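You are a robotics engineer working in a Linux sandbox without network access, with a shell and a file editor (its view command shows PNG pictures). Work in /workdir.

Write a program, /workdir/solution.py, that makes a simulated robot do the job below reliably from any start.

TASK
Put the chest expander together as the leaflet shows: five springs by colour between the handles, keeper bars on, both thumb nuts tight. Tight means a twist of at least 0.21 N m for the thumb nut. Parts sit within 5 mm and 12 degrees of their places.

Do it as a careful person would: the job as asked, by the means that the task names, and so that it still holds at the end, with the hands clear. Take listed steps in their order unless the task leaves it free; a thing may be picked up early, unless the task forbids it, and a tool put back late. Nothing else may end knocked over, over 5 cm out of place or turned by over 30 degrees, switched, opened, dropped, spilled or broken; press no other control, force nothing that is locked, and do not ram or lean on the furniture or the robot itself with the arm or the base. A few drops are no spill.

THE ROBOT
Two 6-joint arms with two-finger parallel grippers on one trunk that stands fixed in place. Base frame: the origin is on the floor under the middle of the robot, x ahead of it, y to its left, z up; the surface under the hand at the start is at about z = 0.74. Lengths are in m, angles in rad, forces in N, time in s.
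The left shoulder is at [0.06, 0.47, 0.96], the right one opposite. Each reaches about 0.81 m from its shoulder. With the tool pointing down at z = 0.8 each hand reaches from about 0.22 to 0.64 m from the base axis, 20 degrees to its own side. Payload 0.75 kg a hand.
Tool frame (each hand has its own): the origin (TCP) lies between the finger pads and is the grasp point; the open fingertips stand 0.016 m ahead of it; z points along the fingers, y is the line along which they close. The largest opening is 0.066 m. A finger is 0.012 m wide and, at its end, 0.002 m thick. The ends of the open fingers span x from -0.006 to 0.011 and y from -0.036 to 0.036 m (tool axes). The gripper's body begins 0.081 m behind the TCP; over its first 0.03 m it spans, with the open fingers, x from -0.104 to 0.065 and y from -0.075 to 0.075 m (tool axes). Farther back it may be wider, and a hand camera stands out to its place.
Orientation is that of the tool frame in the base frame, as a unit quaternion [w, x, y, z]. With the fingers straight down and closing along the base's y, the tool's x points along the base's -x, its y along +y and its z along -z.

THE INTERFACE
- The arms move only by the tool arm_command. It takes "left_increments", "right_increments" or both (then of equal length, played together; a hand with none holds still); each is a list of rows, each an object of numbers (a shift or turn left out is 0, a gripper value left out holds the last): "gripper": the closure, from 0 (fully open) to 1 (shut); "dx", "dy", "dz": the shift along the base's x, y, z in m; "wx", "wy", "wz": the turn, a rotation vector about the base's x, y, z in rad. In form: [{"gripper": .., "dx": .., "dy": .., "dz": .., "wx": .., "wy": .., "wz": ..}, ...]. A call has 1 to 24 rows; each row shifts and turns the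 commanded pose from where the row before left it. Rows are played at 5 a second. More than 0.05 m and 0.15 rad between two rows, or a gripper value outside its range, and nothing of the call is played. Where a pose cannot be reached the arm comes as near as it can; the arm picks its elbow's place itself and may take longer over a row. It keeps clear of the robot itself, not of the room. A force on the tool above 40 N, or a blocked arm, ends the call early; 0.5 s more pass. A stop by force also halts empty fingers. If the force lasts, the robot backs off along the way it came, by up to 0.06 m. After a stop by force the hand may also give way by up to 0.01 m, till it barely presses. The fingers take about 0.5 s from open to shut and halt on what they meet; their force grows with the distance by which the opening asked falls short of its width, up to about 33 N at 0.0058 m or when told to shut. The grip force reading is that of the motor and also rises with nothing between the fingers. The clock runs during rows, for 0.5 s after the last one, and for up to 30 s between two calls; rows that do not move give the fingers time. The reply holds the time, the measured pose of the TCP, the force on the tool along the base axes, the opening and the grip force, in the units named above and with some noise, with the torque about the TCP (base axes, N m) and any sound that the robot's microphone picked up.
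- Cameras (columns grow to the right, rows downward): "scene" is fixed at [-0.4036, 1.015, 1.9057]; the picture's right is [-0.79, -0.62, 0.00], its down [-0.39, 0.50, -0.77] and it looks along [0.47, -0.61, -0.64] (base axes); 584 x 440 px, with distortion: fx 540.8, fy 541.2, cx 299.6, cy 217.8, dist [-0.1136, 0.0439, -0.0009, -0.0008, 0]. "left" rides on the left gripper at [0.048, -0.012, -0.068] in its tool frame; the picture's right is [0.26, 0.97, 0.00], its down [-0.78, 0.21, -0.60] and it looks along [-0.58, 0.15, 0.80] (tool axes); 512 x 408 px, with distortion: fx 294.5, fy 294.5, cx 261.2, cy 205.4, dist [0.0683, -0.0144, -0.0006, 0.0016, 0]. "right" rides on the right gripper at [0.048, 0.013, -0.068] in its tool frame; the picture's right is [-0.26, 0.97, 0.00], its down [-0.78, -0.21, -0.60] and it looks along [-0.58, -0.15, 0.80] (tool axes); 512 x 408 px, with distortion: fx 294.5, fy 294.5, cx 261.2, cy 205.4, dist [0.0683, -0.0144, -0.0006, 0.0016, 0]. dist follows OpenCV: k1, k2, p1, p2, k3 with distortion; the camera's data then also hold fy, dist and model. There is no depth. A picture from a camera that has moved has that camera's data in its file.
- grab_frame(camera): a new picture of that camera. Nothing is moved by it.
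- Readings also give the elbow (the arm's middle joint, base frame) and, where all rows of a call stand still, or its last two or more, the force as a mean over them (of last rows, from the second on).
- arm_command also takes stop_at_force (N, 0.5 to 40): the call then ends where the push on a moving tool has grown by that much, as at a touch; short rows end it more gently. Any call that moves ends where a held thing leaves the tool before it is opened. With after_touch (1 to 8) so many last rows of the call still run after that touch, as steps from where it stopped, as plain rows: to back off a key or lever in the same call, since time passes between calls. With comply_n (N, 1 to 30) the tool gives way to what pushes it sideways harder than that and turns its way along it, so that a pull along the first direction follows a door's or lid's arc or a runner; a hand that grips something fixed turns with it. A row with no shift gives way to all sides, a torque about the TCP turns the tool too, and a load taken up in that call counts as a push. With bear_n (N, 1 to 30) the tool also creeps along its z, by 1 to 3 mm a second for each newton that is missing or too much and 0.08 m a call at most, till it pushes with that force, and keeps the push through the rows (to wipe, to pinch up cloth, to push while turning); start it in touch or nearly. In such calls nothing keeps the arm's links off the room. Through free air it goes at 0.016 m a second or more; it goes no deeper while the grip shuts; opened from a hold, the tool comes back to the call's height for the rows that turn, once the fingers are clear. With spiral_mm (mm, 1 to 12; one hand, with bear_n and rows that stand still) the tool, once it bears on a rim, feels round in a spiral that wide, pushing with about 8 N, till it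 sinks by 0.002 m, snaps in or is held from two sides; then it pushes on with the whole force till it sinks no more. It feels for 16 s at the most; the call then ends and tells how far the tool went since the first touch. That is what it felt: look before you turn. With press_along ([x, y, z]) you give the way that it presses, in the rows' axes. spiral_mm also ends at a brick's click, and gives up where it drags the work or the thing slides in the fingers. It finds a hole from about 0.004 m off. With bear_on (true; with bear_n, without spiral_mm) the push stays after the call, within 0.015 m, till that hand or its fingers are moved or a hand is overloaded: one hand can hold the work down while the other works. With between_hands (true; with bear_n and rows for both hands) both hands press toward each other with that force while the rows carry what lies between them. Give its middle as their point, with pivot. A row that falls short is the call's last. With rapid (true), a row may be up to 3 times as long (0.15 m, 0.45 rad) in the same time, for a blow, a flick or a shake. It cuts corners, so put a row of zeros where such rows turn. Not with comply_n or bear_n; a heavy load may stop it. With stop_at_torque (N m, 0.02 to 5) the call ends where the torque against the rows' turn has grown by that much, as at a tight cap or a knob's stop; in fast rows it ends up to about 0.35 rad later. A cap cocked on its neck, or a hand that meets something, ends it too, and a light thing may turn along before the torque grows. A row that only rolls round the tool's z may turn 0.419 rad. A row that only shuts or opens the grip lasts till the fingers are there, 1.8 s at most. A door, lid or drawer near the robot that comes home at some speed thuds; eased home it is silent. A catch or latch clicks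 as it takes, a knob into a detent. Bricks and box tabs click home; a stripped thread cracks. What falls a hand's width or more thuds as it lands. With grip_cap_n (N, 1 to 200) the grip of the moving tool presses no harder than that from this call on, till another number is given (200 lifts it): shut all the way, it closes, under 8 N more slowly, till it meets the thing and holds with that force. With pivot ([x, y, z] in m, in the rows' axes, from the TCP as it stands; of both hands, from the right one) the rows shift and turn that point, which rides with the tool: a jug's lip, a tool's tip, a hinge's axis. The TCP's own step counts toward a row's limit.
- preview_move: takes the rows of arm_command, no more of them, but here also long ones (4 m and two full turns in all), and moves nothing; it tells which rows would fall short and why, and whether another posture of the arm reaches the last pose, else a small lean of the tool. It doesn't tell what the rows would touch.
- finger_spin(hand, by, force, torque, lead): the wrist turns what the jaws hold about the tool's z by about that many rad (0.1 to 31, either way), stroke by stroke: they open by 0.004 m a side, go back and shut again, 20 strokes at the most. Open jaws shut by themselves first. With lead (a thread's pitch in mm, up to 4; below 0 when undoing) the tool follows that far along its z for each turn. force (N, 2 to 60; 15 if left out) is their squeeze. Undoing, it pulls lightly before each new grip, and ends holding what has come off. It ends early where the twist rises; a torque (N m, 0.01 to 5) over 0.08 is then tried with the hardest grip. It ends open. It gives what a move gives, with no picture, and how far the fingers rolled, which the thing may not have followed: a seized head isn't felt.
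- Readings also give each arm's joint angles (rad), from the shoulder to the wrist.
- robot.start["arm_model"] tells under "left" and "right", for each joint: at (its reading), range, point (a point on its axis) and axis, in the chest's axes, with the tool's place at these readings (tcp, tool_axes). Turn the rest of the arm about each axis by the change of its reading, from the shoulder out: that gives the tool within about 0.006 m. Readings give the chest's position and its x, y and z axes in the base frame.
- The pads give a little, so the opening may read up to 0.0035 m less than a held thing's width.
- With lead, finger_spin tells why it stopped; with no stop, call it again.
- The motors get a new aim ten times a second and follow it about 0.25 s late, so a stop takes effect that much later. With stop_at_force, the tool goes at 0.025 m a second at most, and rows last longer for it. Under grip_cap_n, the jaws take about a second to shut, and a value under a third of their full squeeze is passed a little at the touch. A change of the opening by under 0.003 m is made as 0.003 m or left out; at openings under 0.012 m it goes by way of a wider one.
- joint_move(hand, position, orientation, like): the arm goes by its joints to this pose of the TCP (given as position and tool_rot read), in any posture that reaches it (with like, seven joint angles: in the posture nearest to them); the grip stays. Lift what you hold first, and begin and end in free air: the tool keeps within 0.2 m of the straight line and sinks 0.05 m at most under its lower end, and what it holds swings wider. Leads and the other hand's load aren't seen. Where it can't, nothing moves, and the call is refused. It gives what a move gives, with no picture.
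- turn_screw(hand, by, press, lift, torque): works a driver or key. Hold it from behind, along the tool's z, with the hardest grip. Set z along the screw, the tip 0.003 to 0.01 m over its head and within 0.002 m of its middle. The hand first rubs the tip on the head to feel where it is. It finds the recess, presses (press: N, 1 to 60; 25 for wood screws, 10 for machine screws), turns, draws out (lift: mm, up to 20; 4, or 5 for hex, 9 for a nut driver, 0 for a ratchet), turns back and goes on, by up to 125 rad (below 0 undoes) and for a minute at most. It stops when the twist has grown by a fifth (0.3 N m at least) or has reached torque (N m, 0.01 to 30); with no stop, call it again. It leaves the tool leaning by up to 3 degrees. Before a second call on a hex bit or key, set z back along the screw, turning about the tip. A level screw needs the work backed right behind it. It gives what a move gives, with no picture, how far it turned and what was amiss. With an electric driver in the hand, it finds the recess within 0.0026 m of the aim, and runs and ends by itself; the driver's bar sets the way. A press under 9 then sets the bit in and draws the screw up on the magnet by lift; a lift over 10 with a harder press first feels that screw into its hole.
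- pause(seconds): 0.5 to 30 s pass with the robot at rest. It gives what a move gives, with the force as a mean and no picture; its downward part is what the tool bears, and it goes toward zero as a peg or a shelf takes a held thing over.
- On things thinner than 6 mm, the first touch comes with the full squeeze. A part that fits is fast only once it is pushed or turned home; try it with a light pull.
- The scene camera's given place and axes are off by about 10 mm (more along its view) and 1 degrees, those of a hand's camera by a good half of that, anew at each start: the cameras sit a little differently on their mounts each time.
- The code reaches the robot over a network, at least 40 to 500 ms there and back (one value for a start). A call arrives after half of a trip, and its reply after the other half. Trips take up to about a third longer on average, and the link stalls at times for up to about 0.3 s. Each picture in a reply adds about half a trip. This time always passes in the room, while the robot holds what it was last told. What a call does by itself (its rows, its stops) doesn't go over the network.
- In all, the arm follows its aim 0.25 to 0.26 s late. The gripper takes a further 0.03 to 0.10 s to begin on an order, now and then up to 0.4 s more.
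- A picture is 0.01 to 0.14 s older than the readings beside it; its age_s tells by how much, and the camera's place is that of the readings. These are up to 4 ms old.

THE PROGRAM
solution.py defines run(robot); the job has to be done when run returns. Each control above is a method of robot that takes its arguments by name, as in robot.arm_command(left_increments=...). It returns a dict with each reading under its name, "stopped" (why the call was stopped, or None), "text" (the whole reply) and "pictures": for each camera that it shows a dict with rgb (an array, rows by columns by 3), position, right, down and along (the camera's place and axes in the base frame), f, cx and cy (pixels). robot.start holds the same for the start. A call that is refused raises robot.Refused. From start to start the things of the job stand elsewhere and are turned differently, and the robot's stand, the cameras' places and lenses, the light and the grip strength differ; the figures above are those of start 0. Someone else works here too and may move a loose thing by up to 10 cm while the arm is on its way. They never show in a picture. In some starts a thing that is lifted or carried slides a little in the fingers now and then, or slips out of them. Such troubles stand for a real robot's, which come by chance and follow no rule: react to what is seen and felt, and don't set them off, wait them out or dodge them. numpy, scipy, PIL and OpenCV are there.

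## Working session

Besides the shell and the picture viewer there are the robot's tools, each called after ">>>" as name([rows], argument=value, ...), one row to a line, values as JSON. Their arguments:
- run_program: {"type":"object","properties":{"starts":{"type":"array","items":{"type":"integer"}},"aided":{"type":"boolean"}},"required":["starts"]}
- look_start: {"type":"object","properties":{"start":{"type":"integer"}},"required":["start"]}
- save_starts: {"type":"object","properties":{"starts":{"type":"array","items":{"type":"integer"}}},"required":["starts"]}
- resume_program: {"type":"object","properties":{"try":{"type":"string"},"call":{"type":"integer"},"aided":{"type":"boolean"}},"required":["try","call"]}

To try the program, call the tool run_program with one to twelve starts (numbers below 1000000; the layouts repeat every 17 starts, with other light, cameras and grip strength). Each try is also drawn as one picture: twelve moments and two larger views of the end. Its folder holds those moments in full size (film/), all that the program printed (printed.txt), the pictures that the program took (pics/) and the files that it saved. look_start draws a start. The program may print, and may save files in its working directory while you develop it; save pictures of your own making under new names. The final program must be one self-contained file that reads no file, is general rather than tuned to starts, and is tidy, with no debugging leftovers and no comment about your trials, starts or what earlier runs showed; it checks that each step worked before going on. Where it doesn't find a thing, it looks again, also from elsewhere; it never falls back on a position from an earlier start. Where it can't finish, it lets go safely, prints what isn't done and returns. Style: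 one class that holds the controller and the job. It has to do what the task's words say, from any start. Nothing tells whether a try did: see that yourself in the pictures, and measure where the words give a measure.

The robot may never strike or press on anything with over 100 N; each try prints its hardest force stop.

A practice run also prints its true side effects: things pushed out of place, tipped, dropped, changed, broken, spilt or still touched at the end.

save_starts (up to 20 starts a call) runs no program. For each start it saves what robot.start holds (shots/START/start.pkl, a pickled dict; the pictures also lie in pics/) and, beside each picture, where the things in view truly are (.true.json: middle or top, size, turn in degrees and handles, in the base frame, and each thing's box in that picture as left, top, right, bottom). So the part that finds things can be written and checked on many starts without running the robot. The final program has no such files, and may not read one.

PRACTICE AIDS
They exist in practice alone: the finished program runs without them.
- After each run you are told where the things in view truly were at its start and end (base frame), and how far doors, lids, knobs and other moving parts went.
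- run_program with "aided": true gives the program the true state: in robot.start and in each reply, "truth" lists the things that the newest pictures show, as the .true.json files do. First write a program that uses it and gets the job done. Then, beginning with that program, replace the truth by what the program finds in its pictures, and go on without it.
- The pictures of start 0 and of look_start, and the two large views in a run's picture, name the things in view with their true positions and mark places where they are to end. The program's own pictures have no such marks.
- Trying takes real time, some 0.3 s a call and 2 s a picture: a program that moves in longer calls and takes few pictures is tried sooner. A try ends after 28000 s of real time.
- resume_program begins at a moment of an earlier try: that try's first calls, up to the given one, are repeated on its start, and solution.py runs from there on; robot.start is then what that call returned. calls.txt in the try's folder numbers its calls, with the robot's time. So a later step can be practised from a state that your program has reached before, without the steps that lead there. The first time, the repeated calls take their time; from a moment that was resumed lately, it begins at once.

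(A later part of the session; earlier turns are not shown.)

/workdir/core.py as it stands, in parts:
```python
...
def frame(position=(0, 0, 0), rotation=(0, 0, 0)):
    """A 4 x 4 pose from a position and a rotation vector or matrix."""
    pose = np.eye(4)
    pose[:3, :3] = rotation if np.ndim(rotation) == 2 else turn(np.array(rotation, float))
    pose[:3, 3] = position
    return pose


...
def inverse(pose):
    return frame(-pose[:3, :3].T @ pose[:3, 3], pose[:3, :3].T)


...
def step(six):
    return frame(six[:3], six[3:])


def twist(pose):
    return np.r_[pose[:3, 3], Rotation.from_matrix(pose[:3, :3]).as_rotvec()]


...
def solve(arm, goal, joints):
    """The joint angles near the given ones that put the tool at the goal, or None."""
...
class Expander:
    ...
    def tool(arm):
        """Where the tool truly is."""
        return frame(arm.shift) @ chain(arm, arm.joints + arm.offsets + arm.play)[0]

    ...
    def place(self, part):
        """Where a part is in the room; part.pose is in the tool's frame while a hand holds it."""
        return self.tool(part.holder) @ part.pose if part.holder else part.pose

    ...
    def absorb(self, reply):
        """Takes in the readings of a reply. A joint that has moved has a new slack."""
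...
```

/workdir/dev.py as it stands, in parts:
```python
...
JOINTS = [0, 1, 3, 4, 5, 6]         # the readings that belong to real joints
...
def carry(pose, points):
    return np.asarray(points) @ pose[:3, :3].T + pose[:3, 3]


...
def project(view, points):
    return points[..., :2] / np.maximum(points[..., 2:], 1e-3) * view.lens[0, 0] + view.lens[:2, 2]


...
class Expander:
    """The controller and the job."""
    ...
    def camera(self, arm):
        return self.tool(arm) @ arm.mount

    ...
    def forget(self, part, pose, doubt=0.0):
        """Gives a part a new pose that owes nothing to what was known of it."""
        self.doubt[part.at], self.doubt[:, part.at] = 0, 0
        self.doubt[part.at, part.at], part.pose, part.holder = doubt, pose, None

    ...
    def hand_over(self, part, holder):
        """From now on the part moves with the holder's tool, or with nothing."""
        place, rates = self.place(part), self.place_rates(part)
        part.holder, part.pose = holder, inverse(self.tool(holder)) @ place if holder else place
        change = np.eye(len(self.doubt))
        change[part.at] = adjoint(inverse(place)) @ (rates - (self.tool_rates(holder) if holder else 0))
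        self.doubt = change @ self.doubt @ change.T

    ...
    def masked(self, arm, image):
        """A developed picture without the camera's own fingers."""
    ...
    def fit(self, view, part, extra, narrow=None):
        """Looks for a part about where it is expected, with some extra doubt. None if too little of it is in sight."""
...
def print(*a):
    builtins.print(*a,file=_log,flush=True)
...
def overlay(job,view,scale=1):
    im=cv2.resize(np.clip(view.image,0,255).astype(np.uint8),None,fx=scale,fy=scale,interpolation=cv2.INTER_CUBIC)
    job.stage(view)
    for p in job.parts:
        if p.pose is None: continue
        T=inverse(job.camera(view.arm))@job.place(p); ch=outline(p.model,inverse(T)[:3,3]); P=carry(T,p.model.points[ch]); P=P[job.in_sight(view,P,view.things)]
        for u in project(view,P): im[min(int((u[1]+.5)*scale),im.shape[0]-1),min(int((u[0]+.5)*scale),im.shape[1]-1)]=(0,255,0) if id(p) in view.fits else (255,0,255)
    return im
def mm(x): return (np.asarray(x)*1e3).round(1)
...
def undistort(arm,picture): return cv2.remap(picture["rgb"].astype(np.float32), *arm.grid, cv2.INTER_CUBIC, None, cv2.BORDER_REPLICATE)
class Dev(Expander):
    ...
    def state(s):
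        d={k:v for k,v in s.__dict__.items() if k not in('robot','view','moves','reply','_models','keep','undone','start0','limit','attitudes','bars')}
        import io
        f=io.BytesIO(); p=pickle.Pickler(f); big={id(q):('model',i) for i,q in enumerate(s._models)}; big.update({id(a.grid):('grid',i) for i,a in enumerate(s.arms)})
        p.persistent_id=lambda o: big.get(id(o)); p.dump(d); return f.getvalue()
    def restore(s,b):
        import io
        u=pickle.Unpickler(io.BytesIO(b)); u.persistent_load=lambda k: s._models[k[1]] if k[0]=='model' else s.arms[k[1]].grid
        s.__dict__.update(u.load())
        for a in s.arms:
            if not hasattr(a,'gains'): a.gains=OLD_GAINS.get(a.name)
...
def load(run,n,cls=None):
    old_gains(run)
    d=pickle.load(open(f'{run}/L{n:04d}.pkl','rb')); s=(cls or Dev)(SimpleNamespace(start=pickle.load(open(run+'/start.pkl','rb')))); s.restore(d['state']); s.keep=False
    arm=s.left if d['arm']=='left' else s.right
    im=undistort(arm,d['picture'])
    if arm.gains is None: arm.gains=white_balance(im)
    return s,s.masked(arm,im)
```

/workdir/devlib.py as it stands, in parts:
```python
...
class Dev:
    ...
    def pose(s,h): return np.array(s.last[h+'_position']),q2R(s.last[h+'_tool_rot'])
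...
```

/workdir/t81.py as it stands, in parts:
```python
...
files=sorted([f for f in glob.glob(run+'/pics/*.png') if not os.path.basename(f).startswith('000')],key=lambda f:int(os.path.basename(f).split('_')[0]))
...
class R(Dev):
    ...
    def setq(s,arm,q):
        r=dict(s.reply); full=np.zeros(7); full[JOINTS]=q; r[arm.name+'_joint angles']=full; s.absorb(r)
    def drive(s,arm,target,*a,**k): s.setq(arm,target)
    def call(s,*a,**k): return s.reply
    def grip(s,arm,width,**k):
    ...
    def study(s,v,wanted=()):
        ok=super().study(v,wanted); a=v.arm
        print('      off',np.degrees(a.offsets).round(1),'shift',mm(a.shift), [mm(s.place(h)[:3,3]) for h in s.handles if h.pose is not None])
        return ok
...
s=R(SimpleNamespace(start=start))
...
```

```bash
cd /workdir; export OMP_NUM_THREADS=1; python3 - <<'E'
t=open('t81.py').read()
t=t.replace("    def drive(s,arm,target,*a,**k): s.setq(arm,target)\n","""    slipped=False
    def drive(s,arm,target,*a,**k):
        s.setq(arm,target)
        if not s.slipped and arm.part and '316_right' in files[0] and s.tool(arm)[2,3]>0.83:
            s.slipped=True; f=files[0]; d=json.load(open(f[:-4]+'.json')); cam=step(twist(frame(d['position'],np.transpose([d[k] for k in('right','down','along')]))))
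            s.setq(arm,solve(arm,cam@inverse(arm.mount0),arm.joints))
            r=dict(s.reply); r[arm.name+'_grip_width']=0.0; s.absorb(r); arm.adrift=True
            pickle.dump(dict(state=s.state(),start=start),open('/workdir/tmp/M351.pkl','wb'))
            raise RuntimeError('slipped')
""")
t=t.replace("[mm(s.place(h)[:3,3]) for h in s.handles if h.pose is not None])","[(round(n.model.angle,1),mm(s.place(n)[:3,3]),s.place(n)[:3,2].round(2)) for n in s.nuts[1:] if n.pose is not None])")
open('t93.py','w').write(t)
E
timeout 570 python3 t93.py runs/048_start351 shots/351/start.pkl 700 0 > tmp/r351.txt 2>&1; grep -v "dq\|      off\|realigned" tmp/r351.txt | cut -c1-170 | tail -120
```

```text
STEP t 0 wall 0
16 fingers left 3 1.0
   L20 l ok *pa88/n/0
   L23 l ok *pa100/n/0 *ha88/n/0 *ha-- *ke97/n/0 *ke97/n/0 *th98/n/0 *th100/n/0
   L27 l ok *pa100/0/1 *ha87/0/1 *ha-- *ke97/0/1 *ke97/0/1 *th95/0/0 *th99/0/1
   L31 l ok *pa98/0/1 *ha95/0/1 *ha-- *ke98/0/1 *ke99/0/1 *th94/0/1 *th--
   L35 l ok *pa100/0/1 *ha89/0/1 *ha89/n/0 *ke84/0/1 *ke89/0/0 *th90/0/1 *th98/0/4
   L39 l ok *pa98/0/0 *ha79/0/1 *ha85/0/1 *ke-- *ke97/0/0 *th-- *th--
39 toured left 1.0 [-1.2  0.3  1.2]
50 fingers right 3 0.99
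   L54 r ok *da79/n/0
   L58 r ok *da82/n/0 *re84/n/0 *bl81/n/0 *bl78/n/0 *ye85/n/0 *ye82/n/0
   L62 r ok *da81/0/1 *re86/0/1 *bl86/0/2 *bl95/0/1 *ye81/0/0 *ye82/0/1
   L66 r ok *da93/0/1 *re83/0/1 *bl83/0/1 *bl64/0/1 *ye84/0/1 *ye87/0/0
   L69 r ok *da92/0/1 *ha-- *ha-- *re-- *bl84/0/1 *bl81/0/2 *ye82/0/1 *ye85/0/1
   L74 r FAIL *da85/0/1 *ha-- *ha87/0/3 *re-- *bl-- *bl80/0/1 *ye-- *ye66/0/2
74 toured right 1.1 [-2.7 -2.8  0.7]
   L78 r ok *da79/0/2 *ha91/0/2
site [464.  24. 740.   0.   0.  90.]
Next: the first handle
   L82 l ok ha99/0/0 *ha92/0/1
   L85 l ok *ha92/0/1
85 gripped handle 23.2 [ 0.  0. -0. -0.  0.  0.]
   L103 l ok *ha89/0/3
103 held handle 23.2 [-1.  -0.2 -2.5 -0.2  0.3 -0.1]
103 laid handle [-0.  -0.   2.5 -0.   0.  -0. ] [-0.2, 0.4, -0.6]
   L115 l ok *ha92/0/4
115 lies handle [-0.9 -2.8  0.  -0.  -0.1 -0.4]
   L120 r ok *da83/0/3 *ha90/0/3
STEP t 0 wall 20
Next: the second handle
120 stopover handle left [412.   8. 740.   0.   0. 180.] 0 0
   L125 l ok *ha92/3/2 ke100/0/1 ke94/0/2 th95/0/1 th93/0/1
Trouble: it has been moved
STEP t 0 wall 21
Next: the second handle
125 stopover handle left [412.   8. 740.   0.   0. 180.] 0 0
   L128 l ok *ha86/0/2 ke98/0/1 ke96/0/0 th94/0/1
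   L131 l ok *ha87/0/1 ke94/0/1 th87/0/1
131 gripped handle 23.2 [-0.   0.1 -0.   0.2  0.1 -0. ]
   L150 l ok *ha84/0/2
150 held handle 23.2 [-1.  -0.   0.8  0.2  2.6 -0. ]
150 laid handle [ 0.  -0.   2.5 -0.  -0.   0. ] [-0.2, 0.4, -0.6]
   L162 l ok *ha84/0/3
162 lies handle [-0.3  1.5  0.   0.  -0.1 -0.3]
STEP t 0 wall 22
Next: the second handle
   L168 r ok *ha90/0/2 ha78/0/2
   L171 r ok *ha89/0/1 ha80/0/2
171 gripped handle 23.2 [ 0.  0. -0. -0.  0. -0.]
   L187 r ok *ha89/0/2
187 held handle 23.2 [1.5 0.2 0.1 0.2 0.4 0.2]
   L190 l ok pa100/0/1 *ha-- *ha97/0/3
190 laid handle [-0.   0.   2.5  0.1  0.  -0. ] [0.2, 0.1, -0.2]
   L198 r ok *ha91/0/2
198 lies handle [-1.  -0.8 -0.   0.  -0.1 -0. ]
STEP t 0 wall 23
Next: fetching the right keeper bar
198 stopover keeper bar left [424.  12. 740.   0.   0.   0.] 0.32 0
   L204 l ok ke99/0/1 *ke99/1/1
   L207 l ok ke100/0/1 *ke97/0/1
207 gripped keeper bar 20.0 [ 0.  -0.1 -0.  -0.2 -0.  -0. ]
   L221 l ok ha88/0/2 *ke88/0/2
221 held keeper bar 20.0 [ 0.6 -0.1  1.5 -0.2  0.3 -0.1]
221 laid keeper bar [ 0.   0.   2.5 -0.  -0.   0. ] [-0.2, 0.4, -0.6]
   L231 l ok ha81/0/1 *ke98/0/3
231 lies keeper bar [ 1.3  2.  -0.   0.   0.   0.4]
STEP t 0 wall 25
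Next: fetching the right keeper bar
   L236 r ok ha78/0/1 *ke100/0/3
   L239 r ok ha81/0/1 *ke98/0/2
239 gripped keeper bar 20.0 [ 0. -0. -0.  0. -0.  0.]
   L252 r ok *ke96/1/5
252 held keeper bar 20.0 [ 1.4  0.4  3.3  2.   0.1 -0.6]
252 laid keeper bar [ 0.  -0.   2.5 -0.  -0.  -0. ] [0.2, 0.1, -0.2]
   L260 r ok re84/0/2 bl88/0/2 *ke100/1/3
260 lies keeper bar [ 0.8  3.3 -0.1 -0.2 -0.3  1.3]
STEP t 0 wall 26
Next: fetching the right thumb nut
260 stopover thumb nut left [508.   0. 740.   0.   0. -30.] 0.45 0
   L264 l ok th94/0/2 *th94/0/2
   L267 l ok th87/0/1 *th95/0/2
267 gripped thumb nut 27.2 [ 0. -0. -0. -0. -0.  0.]
   L281 l ok ha100/0/0 *th95/0/2
281 held thumb nut 27.2 [-1.3 -0.2  0.4  0.1  2.5 -0.7]
281 laid thumb nut [-0.   0.   2.5  0.9  2.3  0.6] [-0.2, 0.4, -0.6]
   L289 l ok ha84/0/1 *th93/1/4
289 lies thumb nut [ 3.5 -4.7  0.4  0.2  0.5  0.6]
STEP t 0 wall 27
Next: fetching the right thumb nut
   L294 r ok ha84/0/1 *th94/0/2
   L297 r ok ha91/0/1 *th93/0/1
297 gripped thumb nut 27.2 [ 0.  0. -0.  0. -0. -0.]
Trouble: slipped
STEP t 0 wall 27
   L316 r FAIL da81/0/1 ha75/0/4 *th--
   L318 r ok da85/0/2 ha78/0/1 *th74/n/0
   L321 r ok ha78/0/2 bl83/0/2 *th73/n/0
Next: fetching the right thumb nut
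   L324 r ok ha87/0/1 bl88/0/2 ye80/0/1 ye77/0/1 *th80/2/2
Trouble: it has been moved
STEP t 0 wall 31
   L328 r ok da83/0/1 ha75/1/3 *th73/n/0
   L331 r ok ha83/0/2 bl90/1/2 *th74/n/0
Next: the second handle
334 rejected thumb nut False 2 2.1 0.85 0.77
   L334 r ok *ha88/0/1 bl92/0/4 ye85/1/2
337 rejected thumb nut False 2 2.0 0.85 0.77
   L337 r ok *ha90/0/1 bl90/0/1 ye77/0/1
337 gripped handle 23.2 [ 0. -0.  0.  0.  0.  0.]
   L340 r FAIL *ha--
340 held handle 23.2 [-0.  -0.  -0.  -0.   0.1 -0. ]
   L345 l ok pa100/0/0 *ha-- *ha90/0/1 th96/0/0
345 laid handle [-0.2  0.   2.7  0.3 -0.4 -0. ] [0.2, 0.1, -0.2]
END ('/workdir/runs/048_start351/pics/348_left.png', 'right')
```

```bash
cd /workdir; export OMP_NUM_THREADS=1; cat > t94.py <<'E'
# follows the nut on the handle in start 351 through chosen pictures
import sys, json, glob, os, pickle
import numpy as np, cv2
from PIL import Image
from dev import *
import dev
dev.print=builtins.print
P='/workdir/runs/048_start351/pics/'
class Q(Dev):
    keep=False
    study=Expander.study
    def note(s,view,part,fit,lead):
        if fit and fit.support>0.55 and VERB: builtins.print('        note',round(part.model.angle,1),round(lead,2),round(fit.support,2),round(fit.likeness,2),round(float(fit.tint),2),round(fit.share,2))
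VERB=0
def fresh(seed):
    d=pickle.load(open('/workdir/tmp/M351.pkl','rb')); s=Q(SimpleNamespace(start=d['start'])); m0=[a.mount.copy() for a in s.arms]; s.restore(d['state']); s.random=np.random.default_rng(seed)
    s.hand_over(s.right.nut,None); s.right.part=None; s.forget(s.right.nut,None); return s
def view(s,n):
    f=glob.glob(P+f'{n}_*.png')[0]; arm=s.left if 'left' in f else s.right
    d=json.load(open(f[:-4]+'.json')); cam=step(twist(frame(d['position'],np.transpose([d[k] for k in('right','down','along')]))))
    q=solve(arm,cam@inverse(arm.mount0),arm.joints); r={}
    for a in s.arms:
        full=np.zeros(7); full[JOINTS]=q if a is arm else a.joints; r[a.name+'_joint angles']=full; r[a.name+'_grip_width']=0.066
    s.absorb(r); s.calls=n
    return s.masked(arm,undistort(arm,dict(rgb=np.array(Image.open(f).convert('RGB')))))
def follow(s,ns,ims=None):
    nut=s.right.nut
    for n in ns:
        v=view(s,n); ok=s.study(v,[nut]); f=v.fits.get(id(nut))
        builtins.print(n,ok,f and (round(f.support,2),getattr(f,'level','n'),round(f.surprise,1)),round(nut.model.angle,1),nut.pose is not None and (mm(nut.pose[:3,3]),nut.pose[:3,2].round(2)))
        if ims is not None and nut.pose is not None:
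            u=project(v,carry(inverse(s.camera(v.arm)),nut.pose[:3,3])); im=np.pad(overlay(s,v,3),((180,180),(180,180),(0,0))); x,y=np.clip((u*3).astype(int),0,(1535,1223))
            ims.append(im[y:y+360,x:x+360])
if __name__=='__main__':
    rows=[]
    for ns in ([318,321,324,337,340],[328,331,334,337,340]):
        for seed in (0,1):
            ims=[]; follow(fresh(seed),ns,ims); builtins.print(); rows.append(np.hstack(ims+[ims[0]*0]*(5-len(ims))))
    cv2.imwrite('tmp/m.png',np.vstack(rows)[...,::-1])
E
python3 t94.py;  P=runs/048_start351/pics; python3 - <<'E'
import json,glob,os
for f in sorted(glob.glob('/workdir/runs/048_start351/pics/*.json')):
    n=int(os.path.basename(f)[:3])
    if n>300:
        d=json.load(open(f)); print(os.path.basename(f)[:5],[round(x,2) for x in d['position']],end='; ')
E
```

```text
318 True (np.float64(0.74), 'n', 0.0) 0.7 (array([ 524.8, -108.3,  755.1]), array([-0.04,  0.  ,  1.  ]))
321 True (np.float64(0.93), 2, np.float64(2.1)) 0.7 (array([ 530. , -108.9,  750.1]), array([-0.31,  0.01,  0.95]))
324 True (np.float64(0.88), 0, np.float64(0.6)) 0.7 (array([ 530. , -108.7,  750.1]), array([-0.31, -0.  ,  0.95]))
337 True (np.float64(0.85), 0, np.float64(0.7)) 0.7 (array([ 530. , -108.7,  750. ]), array([-0.31,  0.01,  0.95]))
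340 False None 0.7 False

318 True (np.float64(0.73), 'n', 0.0) 0.7 (array([ 524.6, -108.1,  755.4]), array([-0.04,  0.  ,  1.  ]))
321 True (np.float64(0.93), 2, np.float64(2.1)) 0.7 (array([ 529.9, -108.8,  750.2]), array([-0.31, -0.02,  0.95]))
324 True (np.float64(0.86), 0, np.float64(0.6)) 0.7 (array([ 529.8, -108.2,  750.2]), array([-0.31, -0.04,  0.95]))
337 True (np.float64(0.84), 0, np.float64(0.6)) 0.7 (array([ 529.8, -108. ,  750.1]), array([-0.31, -0.06,  0.95]))
340 False None 0.7 False

328 True (np.float64(0.73), 'n', 0.0) 0.7 (array([ 523.7, -108.4,  755.7]), array([-0.04, -0.  ,  1.  ]))
331 True (np.float64(0.94), 2, np.float64(2.3)) 0.7 (array([ 530.2, -109.8,  749.8]), array([-0.29,  0.11,  0.95]))
334 True (np.float64(0.88), 0, np.float64(0.5)) 0.7 (array([ 530.3, -109.4,  750. ]), array([-0.29,  0.11,  0.95]))
337 True (np.float64(0.88), 0, np.float64(0.6)) 0.7 (array([ 530.3, -109.5,  749.9]), array([-0.28,  0.12,  0.95]))
340 False None 0.7 False

328 True (np.float64(0.73), 'n', 0.0) 0.7 (array([ 523.7, -108.4,  755.7]), array([-0.04, -0.  ,  1.  ]))
331 True (np.float64(0.94), 2, np.float64(2.3)) 0.7 (array([ 530.2, -109.7,  749.7]), array([-0.29,  0.1 ,  0.95]))
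334 True (np.float64(0.88), 0, np.float64(0.5)) 0.7 (array([ 530.3, -109.3,  750. ]), array([-0.29,  0.1 ,  0.95]))
337 True (np.float64(0.88), 0, np.float64(0.6)) 0.7 (array([ 530.3, -109.4,  750. ]), array([-0.28,  0.11,  0.95]))
340 False None 0.7 False

316_r [0.45, -0.1, 1.02]; 318_r [0.45, -0.09, 1.02]; 321_r [0.44, -0.12, 0.99]; 324_r [0.46, -0.09, 0.92]; 328_r [0.42, -0.08, 1.03]; 331_r [0.44, -0.13, 0.99]; 334_r [0.46, -0.09, 0.92]; 337_r [0.47, -0.08, 0.91]; 340_r [0.47, -0.08, 0.86]; 345_l [0.44, 0.38, 1.03]; 348_l [0.54, 0.29, 0.99]; 351_l [0.44, 0.18, 1.03]; 354_l [0.52, 0.16, 1.0]; 357_l [0.43, 0.53, 1.03]; 361_l [0.54, 0.44, 1.0]; 364_r [0.45, -0.23, 1.03]; 367_r [0.52, -0.32, 0.99]; 370_r [0.44, -0.12, 1.03]; 373_r [0.44, -0.12, 0.99]; 376_r [0.44, -0.09, 0.91]; 380_r [0.42, -0.08, 1.03]; 383_r [0.44, -0.12, 0.98]; 388_r [0.4, -0.08, 0.91]; 391_r [0.4, -0.08, 0.85]; 400_r [0.4, -0.08, 0.83]; 402_l [0.44, 0.29, 0.91]; 418_r [0.41, -0.08, 0.91]; 421_r [0.42, -0.09, 1.03]; 424_r [0.4, -0.08, 0.91]; 427_r [0.4, -0.08, 0.85]; 436_r [0.4, -0.08, 0.83]; 438_l [0.44, 0.29, 0.91]; 449_r [0.41, -0.08, 0.91]; 452_r [0.42, -0.08, 1.03]; 455_r [0.46, -0.08, 0.91]; 459_r [0.46, -0.08, 0.85]; 463_l [0.44, 0.38, 1.03]; 466_l [0.54, 0.29, 0.99]; 469_l [0.44, 0.18, 1.03]; 472_l [0.52, 0.16, 1.0]; 475_l [0.43, 0.53, 1.03]; 479_l [0.54, 0.44, 1.0]; 482_r [0.45, -0.23, 1.03]; 485_r [0.52, -0.32, 0.99]; 488_r [0.44, -0.11, 1.03]; 491_r [0.43, -0.12, 0.99]; 494_r [0.46, -0.08, 0.92]; 497_r [0.42, -0.08, 1.03]; 501_r [0.44, -0.12, 0.99]; 504_r [0.46, -0.08, 0.92]; 507_r [0.45, -0.07, 0.91]; 510_r [0.46, -0.08, 0.85]; 514_l [0.44, 0.38, 1.03]; 517_l [0.54, 0.29, 0.99]; 520_l [0.44, 0.18, 1.03]; 524_l [0.52, 0.16, 1.0]; 527_l [0.44, 0.53, 1.03]; 530_l [0.54, 0.44, 1.0]; 533_r [0.45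, -0.23, 1.03]; 536_r [0.52, -0.32, 0.99]; 539_r [0.44, -0.12, 1.03]; 542_r [0.43, -0.12, 0.99]; 545_r [0.46, -0.08, 0.92]; 549_r [0.42, -0.08, 1.03]; 552_r [0.44, -0.12, 0.99]; 555_r [0.45, -0.08, 0.92]; 558_r [0.46, -0.08, 0.85]; 562_l [0.44, 0.38, 1.03]; 565_l [0.54, 0.29, 0.99]; 568_l [0.44, 0.18, 1.03]; 571_l [0.52, 0.16, 0.99]; 575_l [0.44, 0.53, 1.03]; 578_l [0.54, 0.44, 0.99]; 581_r [0.45, -0.23, 1.03]; 584_r [0.52, -0.33, 0.99]; 587_r [0.44, -0.12, 1.03]; 590_r [0.43, -0.12, 0.99]; 593_r [0.46, -0.08, 0.92]; 596_r [0.45, -0.08, 0.91]; 599_r [0.46, -0.08, 0.84]; 604_l [0.44, 0.38, 1.03]; 607_l [0.54, 0.29, 0.99]; 610_l [0.43, 0.18, 1.03]; 613_l [0.52, 0.16, 0.99]; 616_l [0.43, 0.53, 1.03]; 619_l [0.54, 0.44, 0.99]; 622_r [0.45, -0.23, 1.03]; 625_r [0.52, -0.32, 0.99]; 628_r [0.43, -0.11, 1.03]; 632_r [0.44, -0.12, 0.99]; 635_r [0.44, -0.08, 0.91]; 638_r [0.47, -0.08, 0.92]; 641_r [0.47, -0.08, 0.86]; 653_r [0.59, -0.52, 0.87]; 662_r [0.59, -0.51, 0.91]; 
```

View /workdir/tmp/m.png

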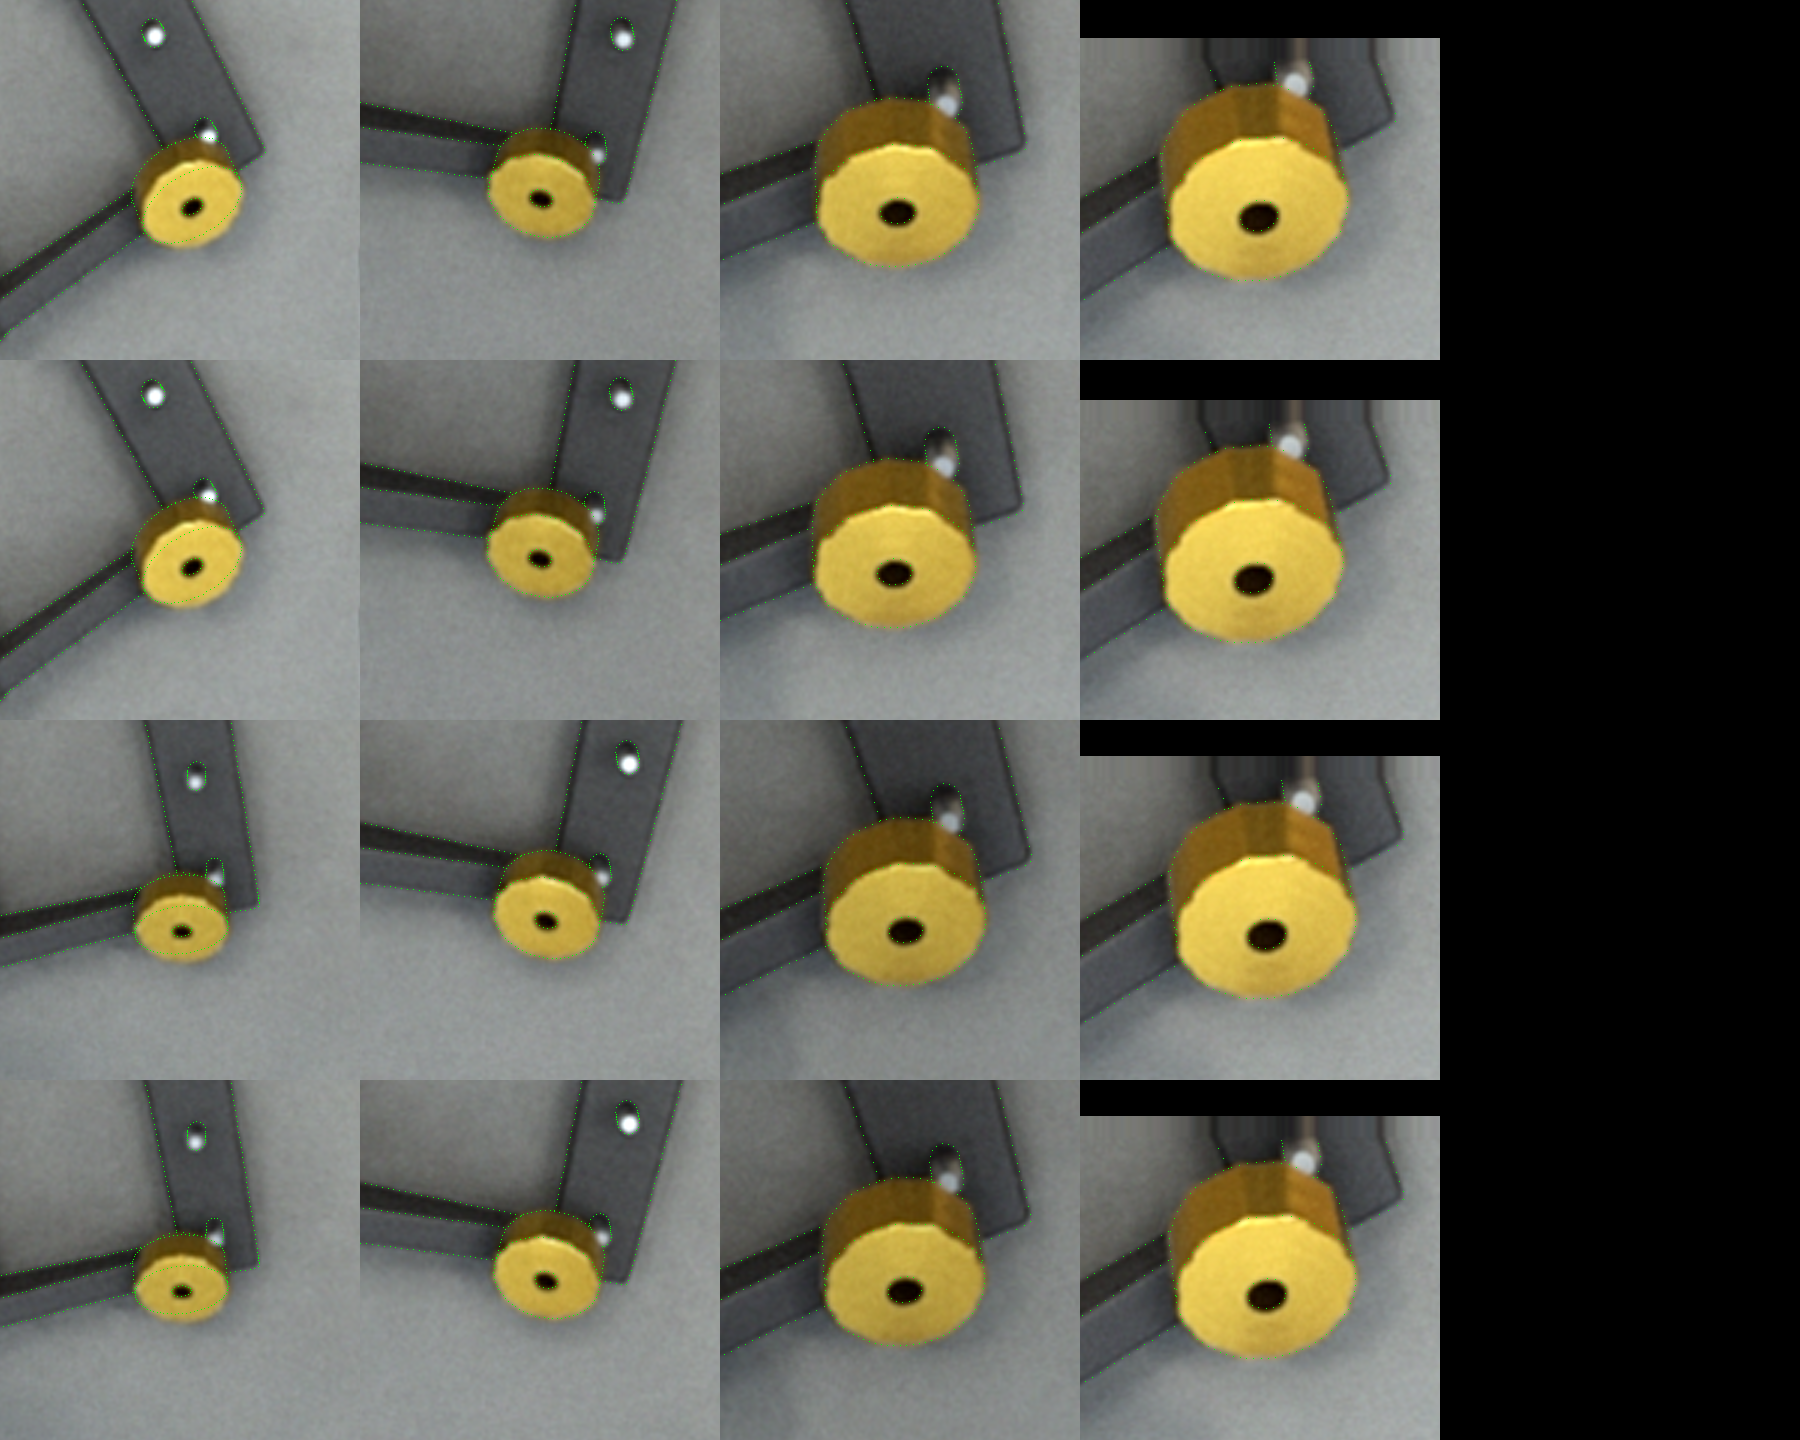

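```bash
cd /workdir; md5sum solution.py tmp/final_046.py; wc -l solution.py src/*.py
```

```text
bdf612e769bf72f6faa7735c2483c309  solution.py
bdf612e769bf72f6faa7735c2483c309  tmp/final_046.py
  2149 solution.py
   535 src/a_geom.py
   438 src/b_filter.py
   182 src/c_motion.py
   123 src/d_survey.py
   303 src/e_handle.py
   596 src/f_job.py
    11 src/x1.py
     5 src/x10.py
    13 src/x11.py
    36 src/x12.py
     7 src/x13.py
    25 src/x14.py
    25 src/x15.py
    12 src/x2.py
    17 src/x3.py
     5 src/x4.py
     7 src/x5.py
    38 src/x6.py
    36 src/x7.py
    17 src/x8.py
    20 src/x9.py
   101 src/z_dev.py
  4701 total
```

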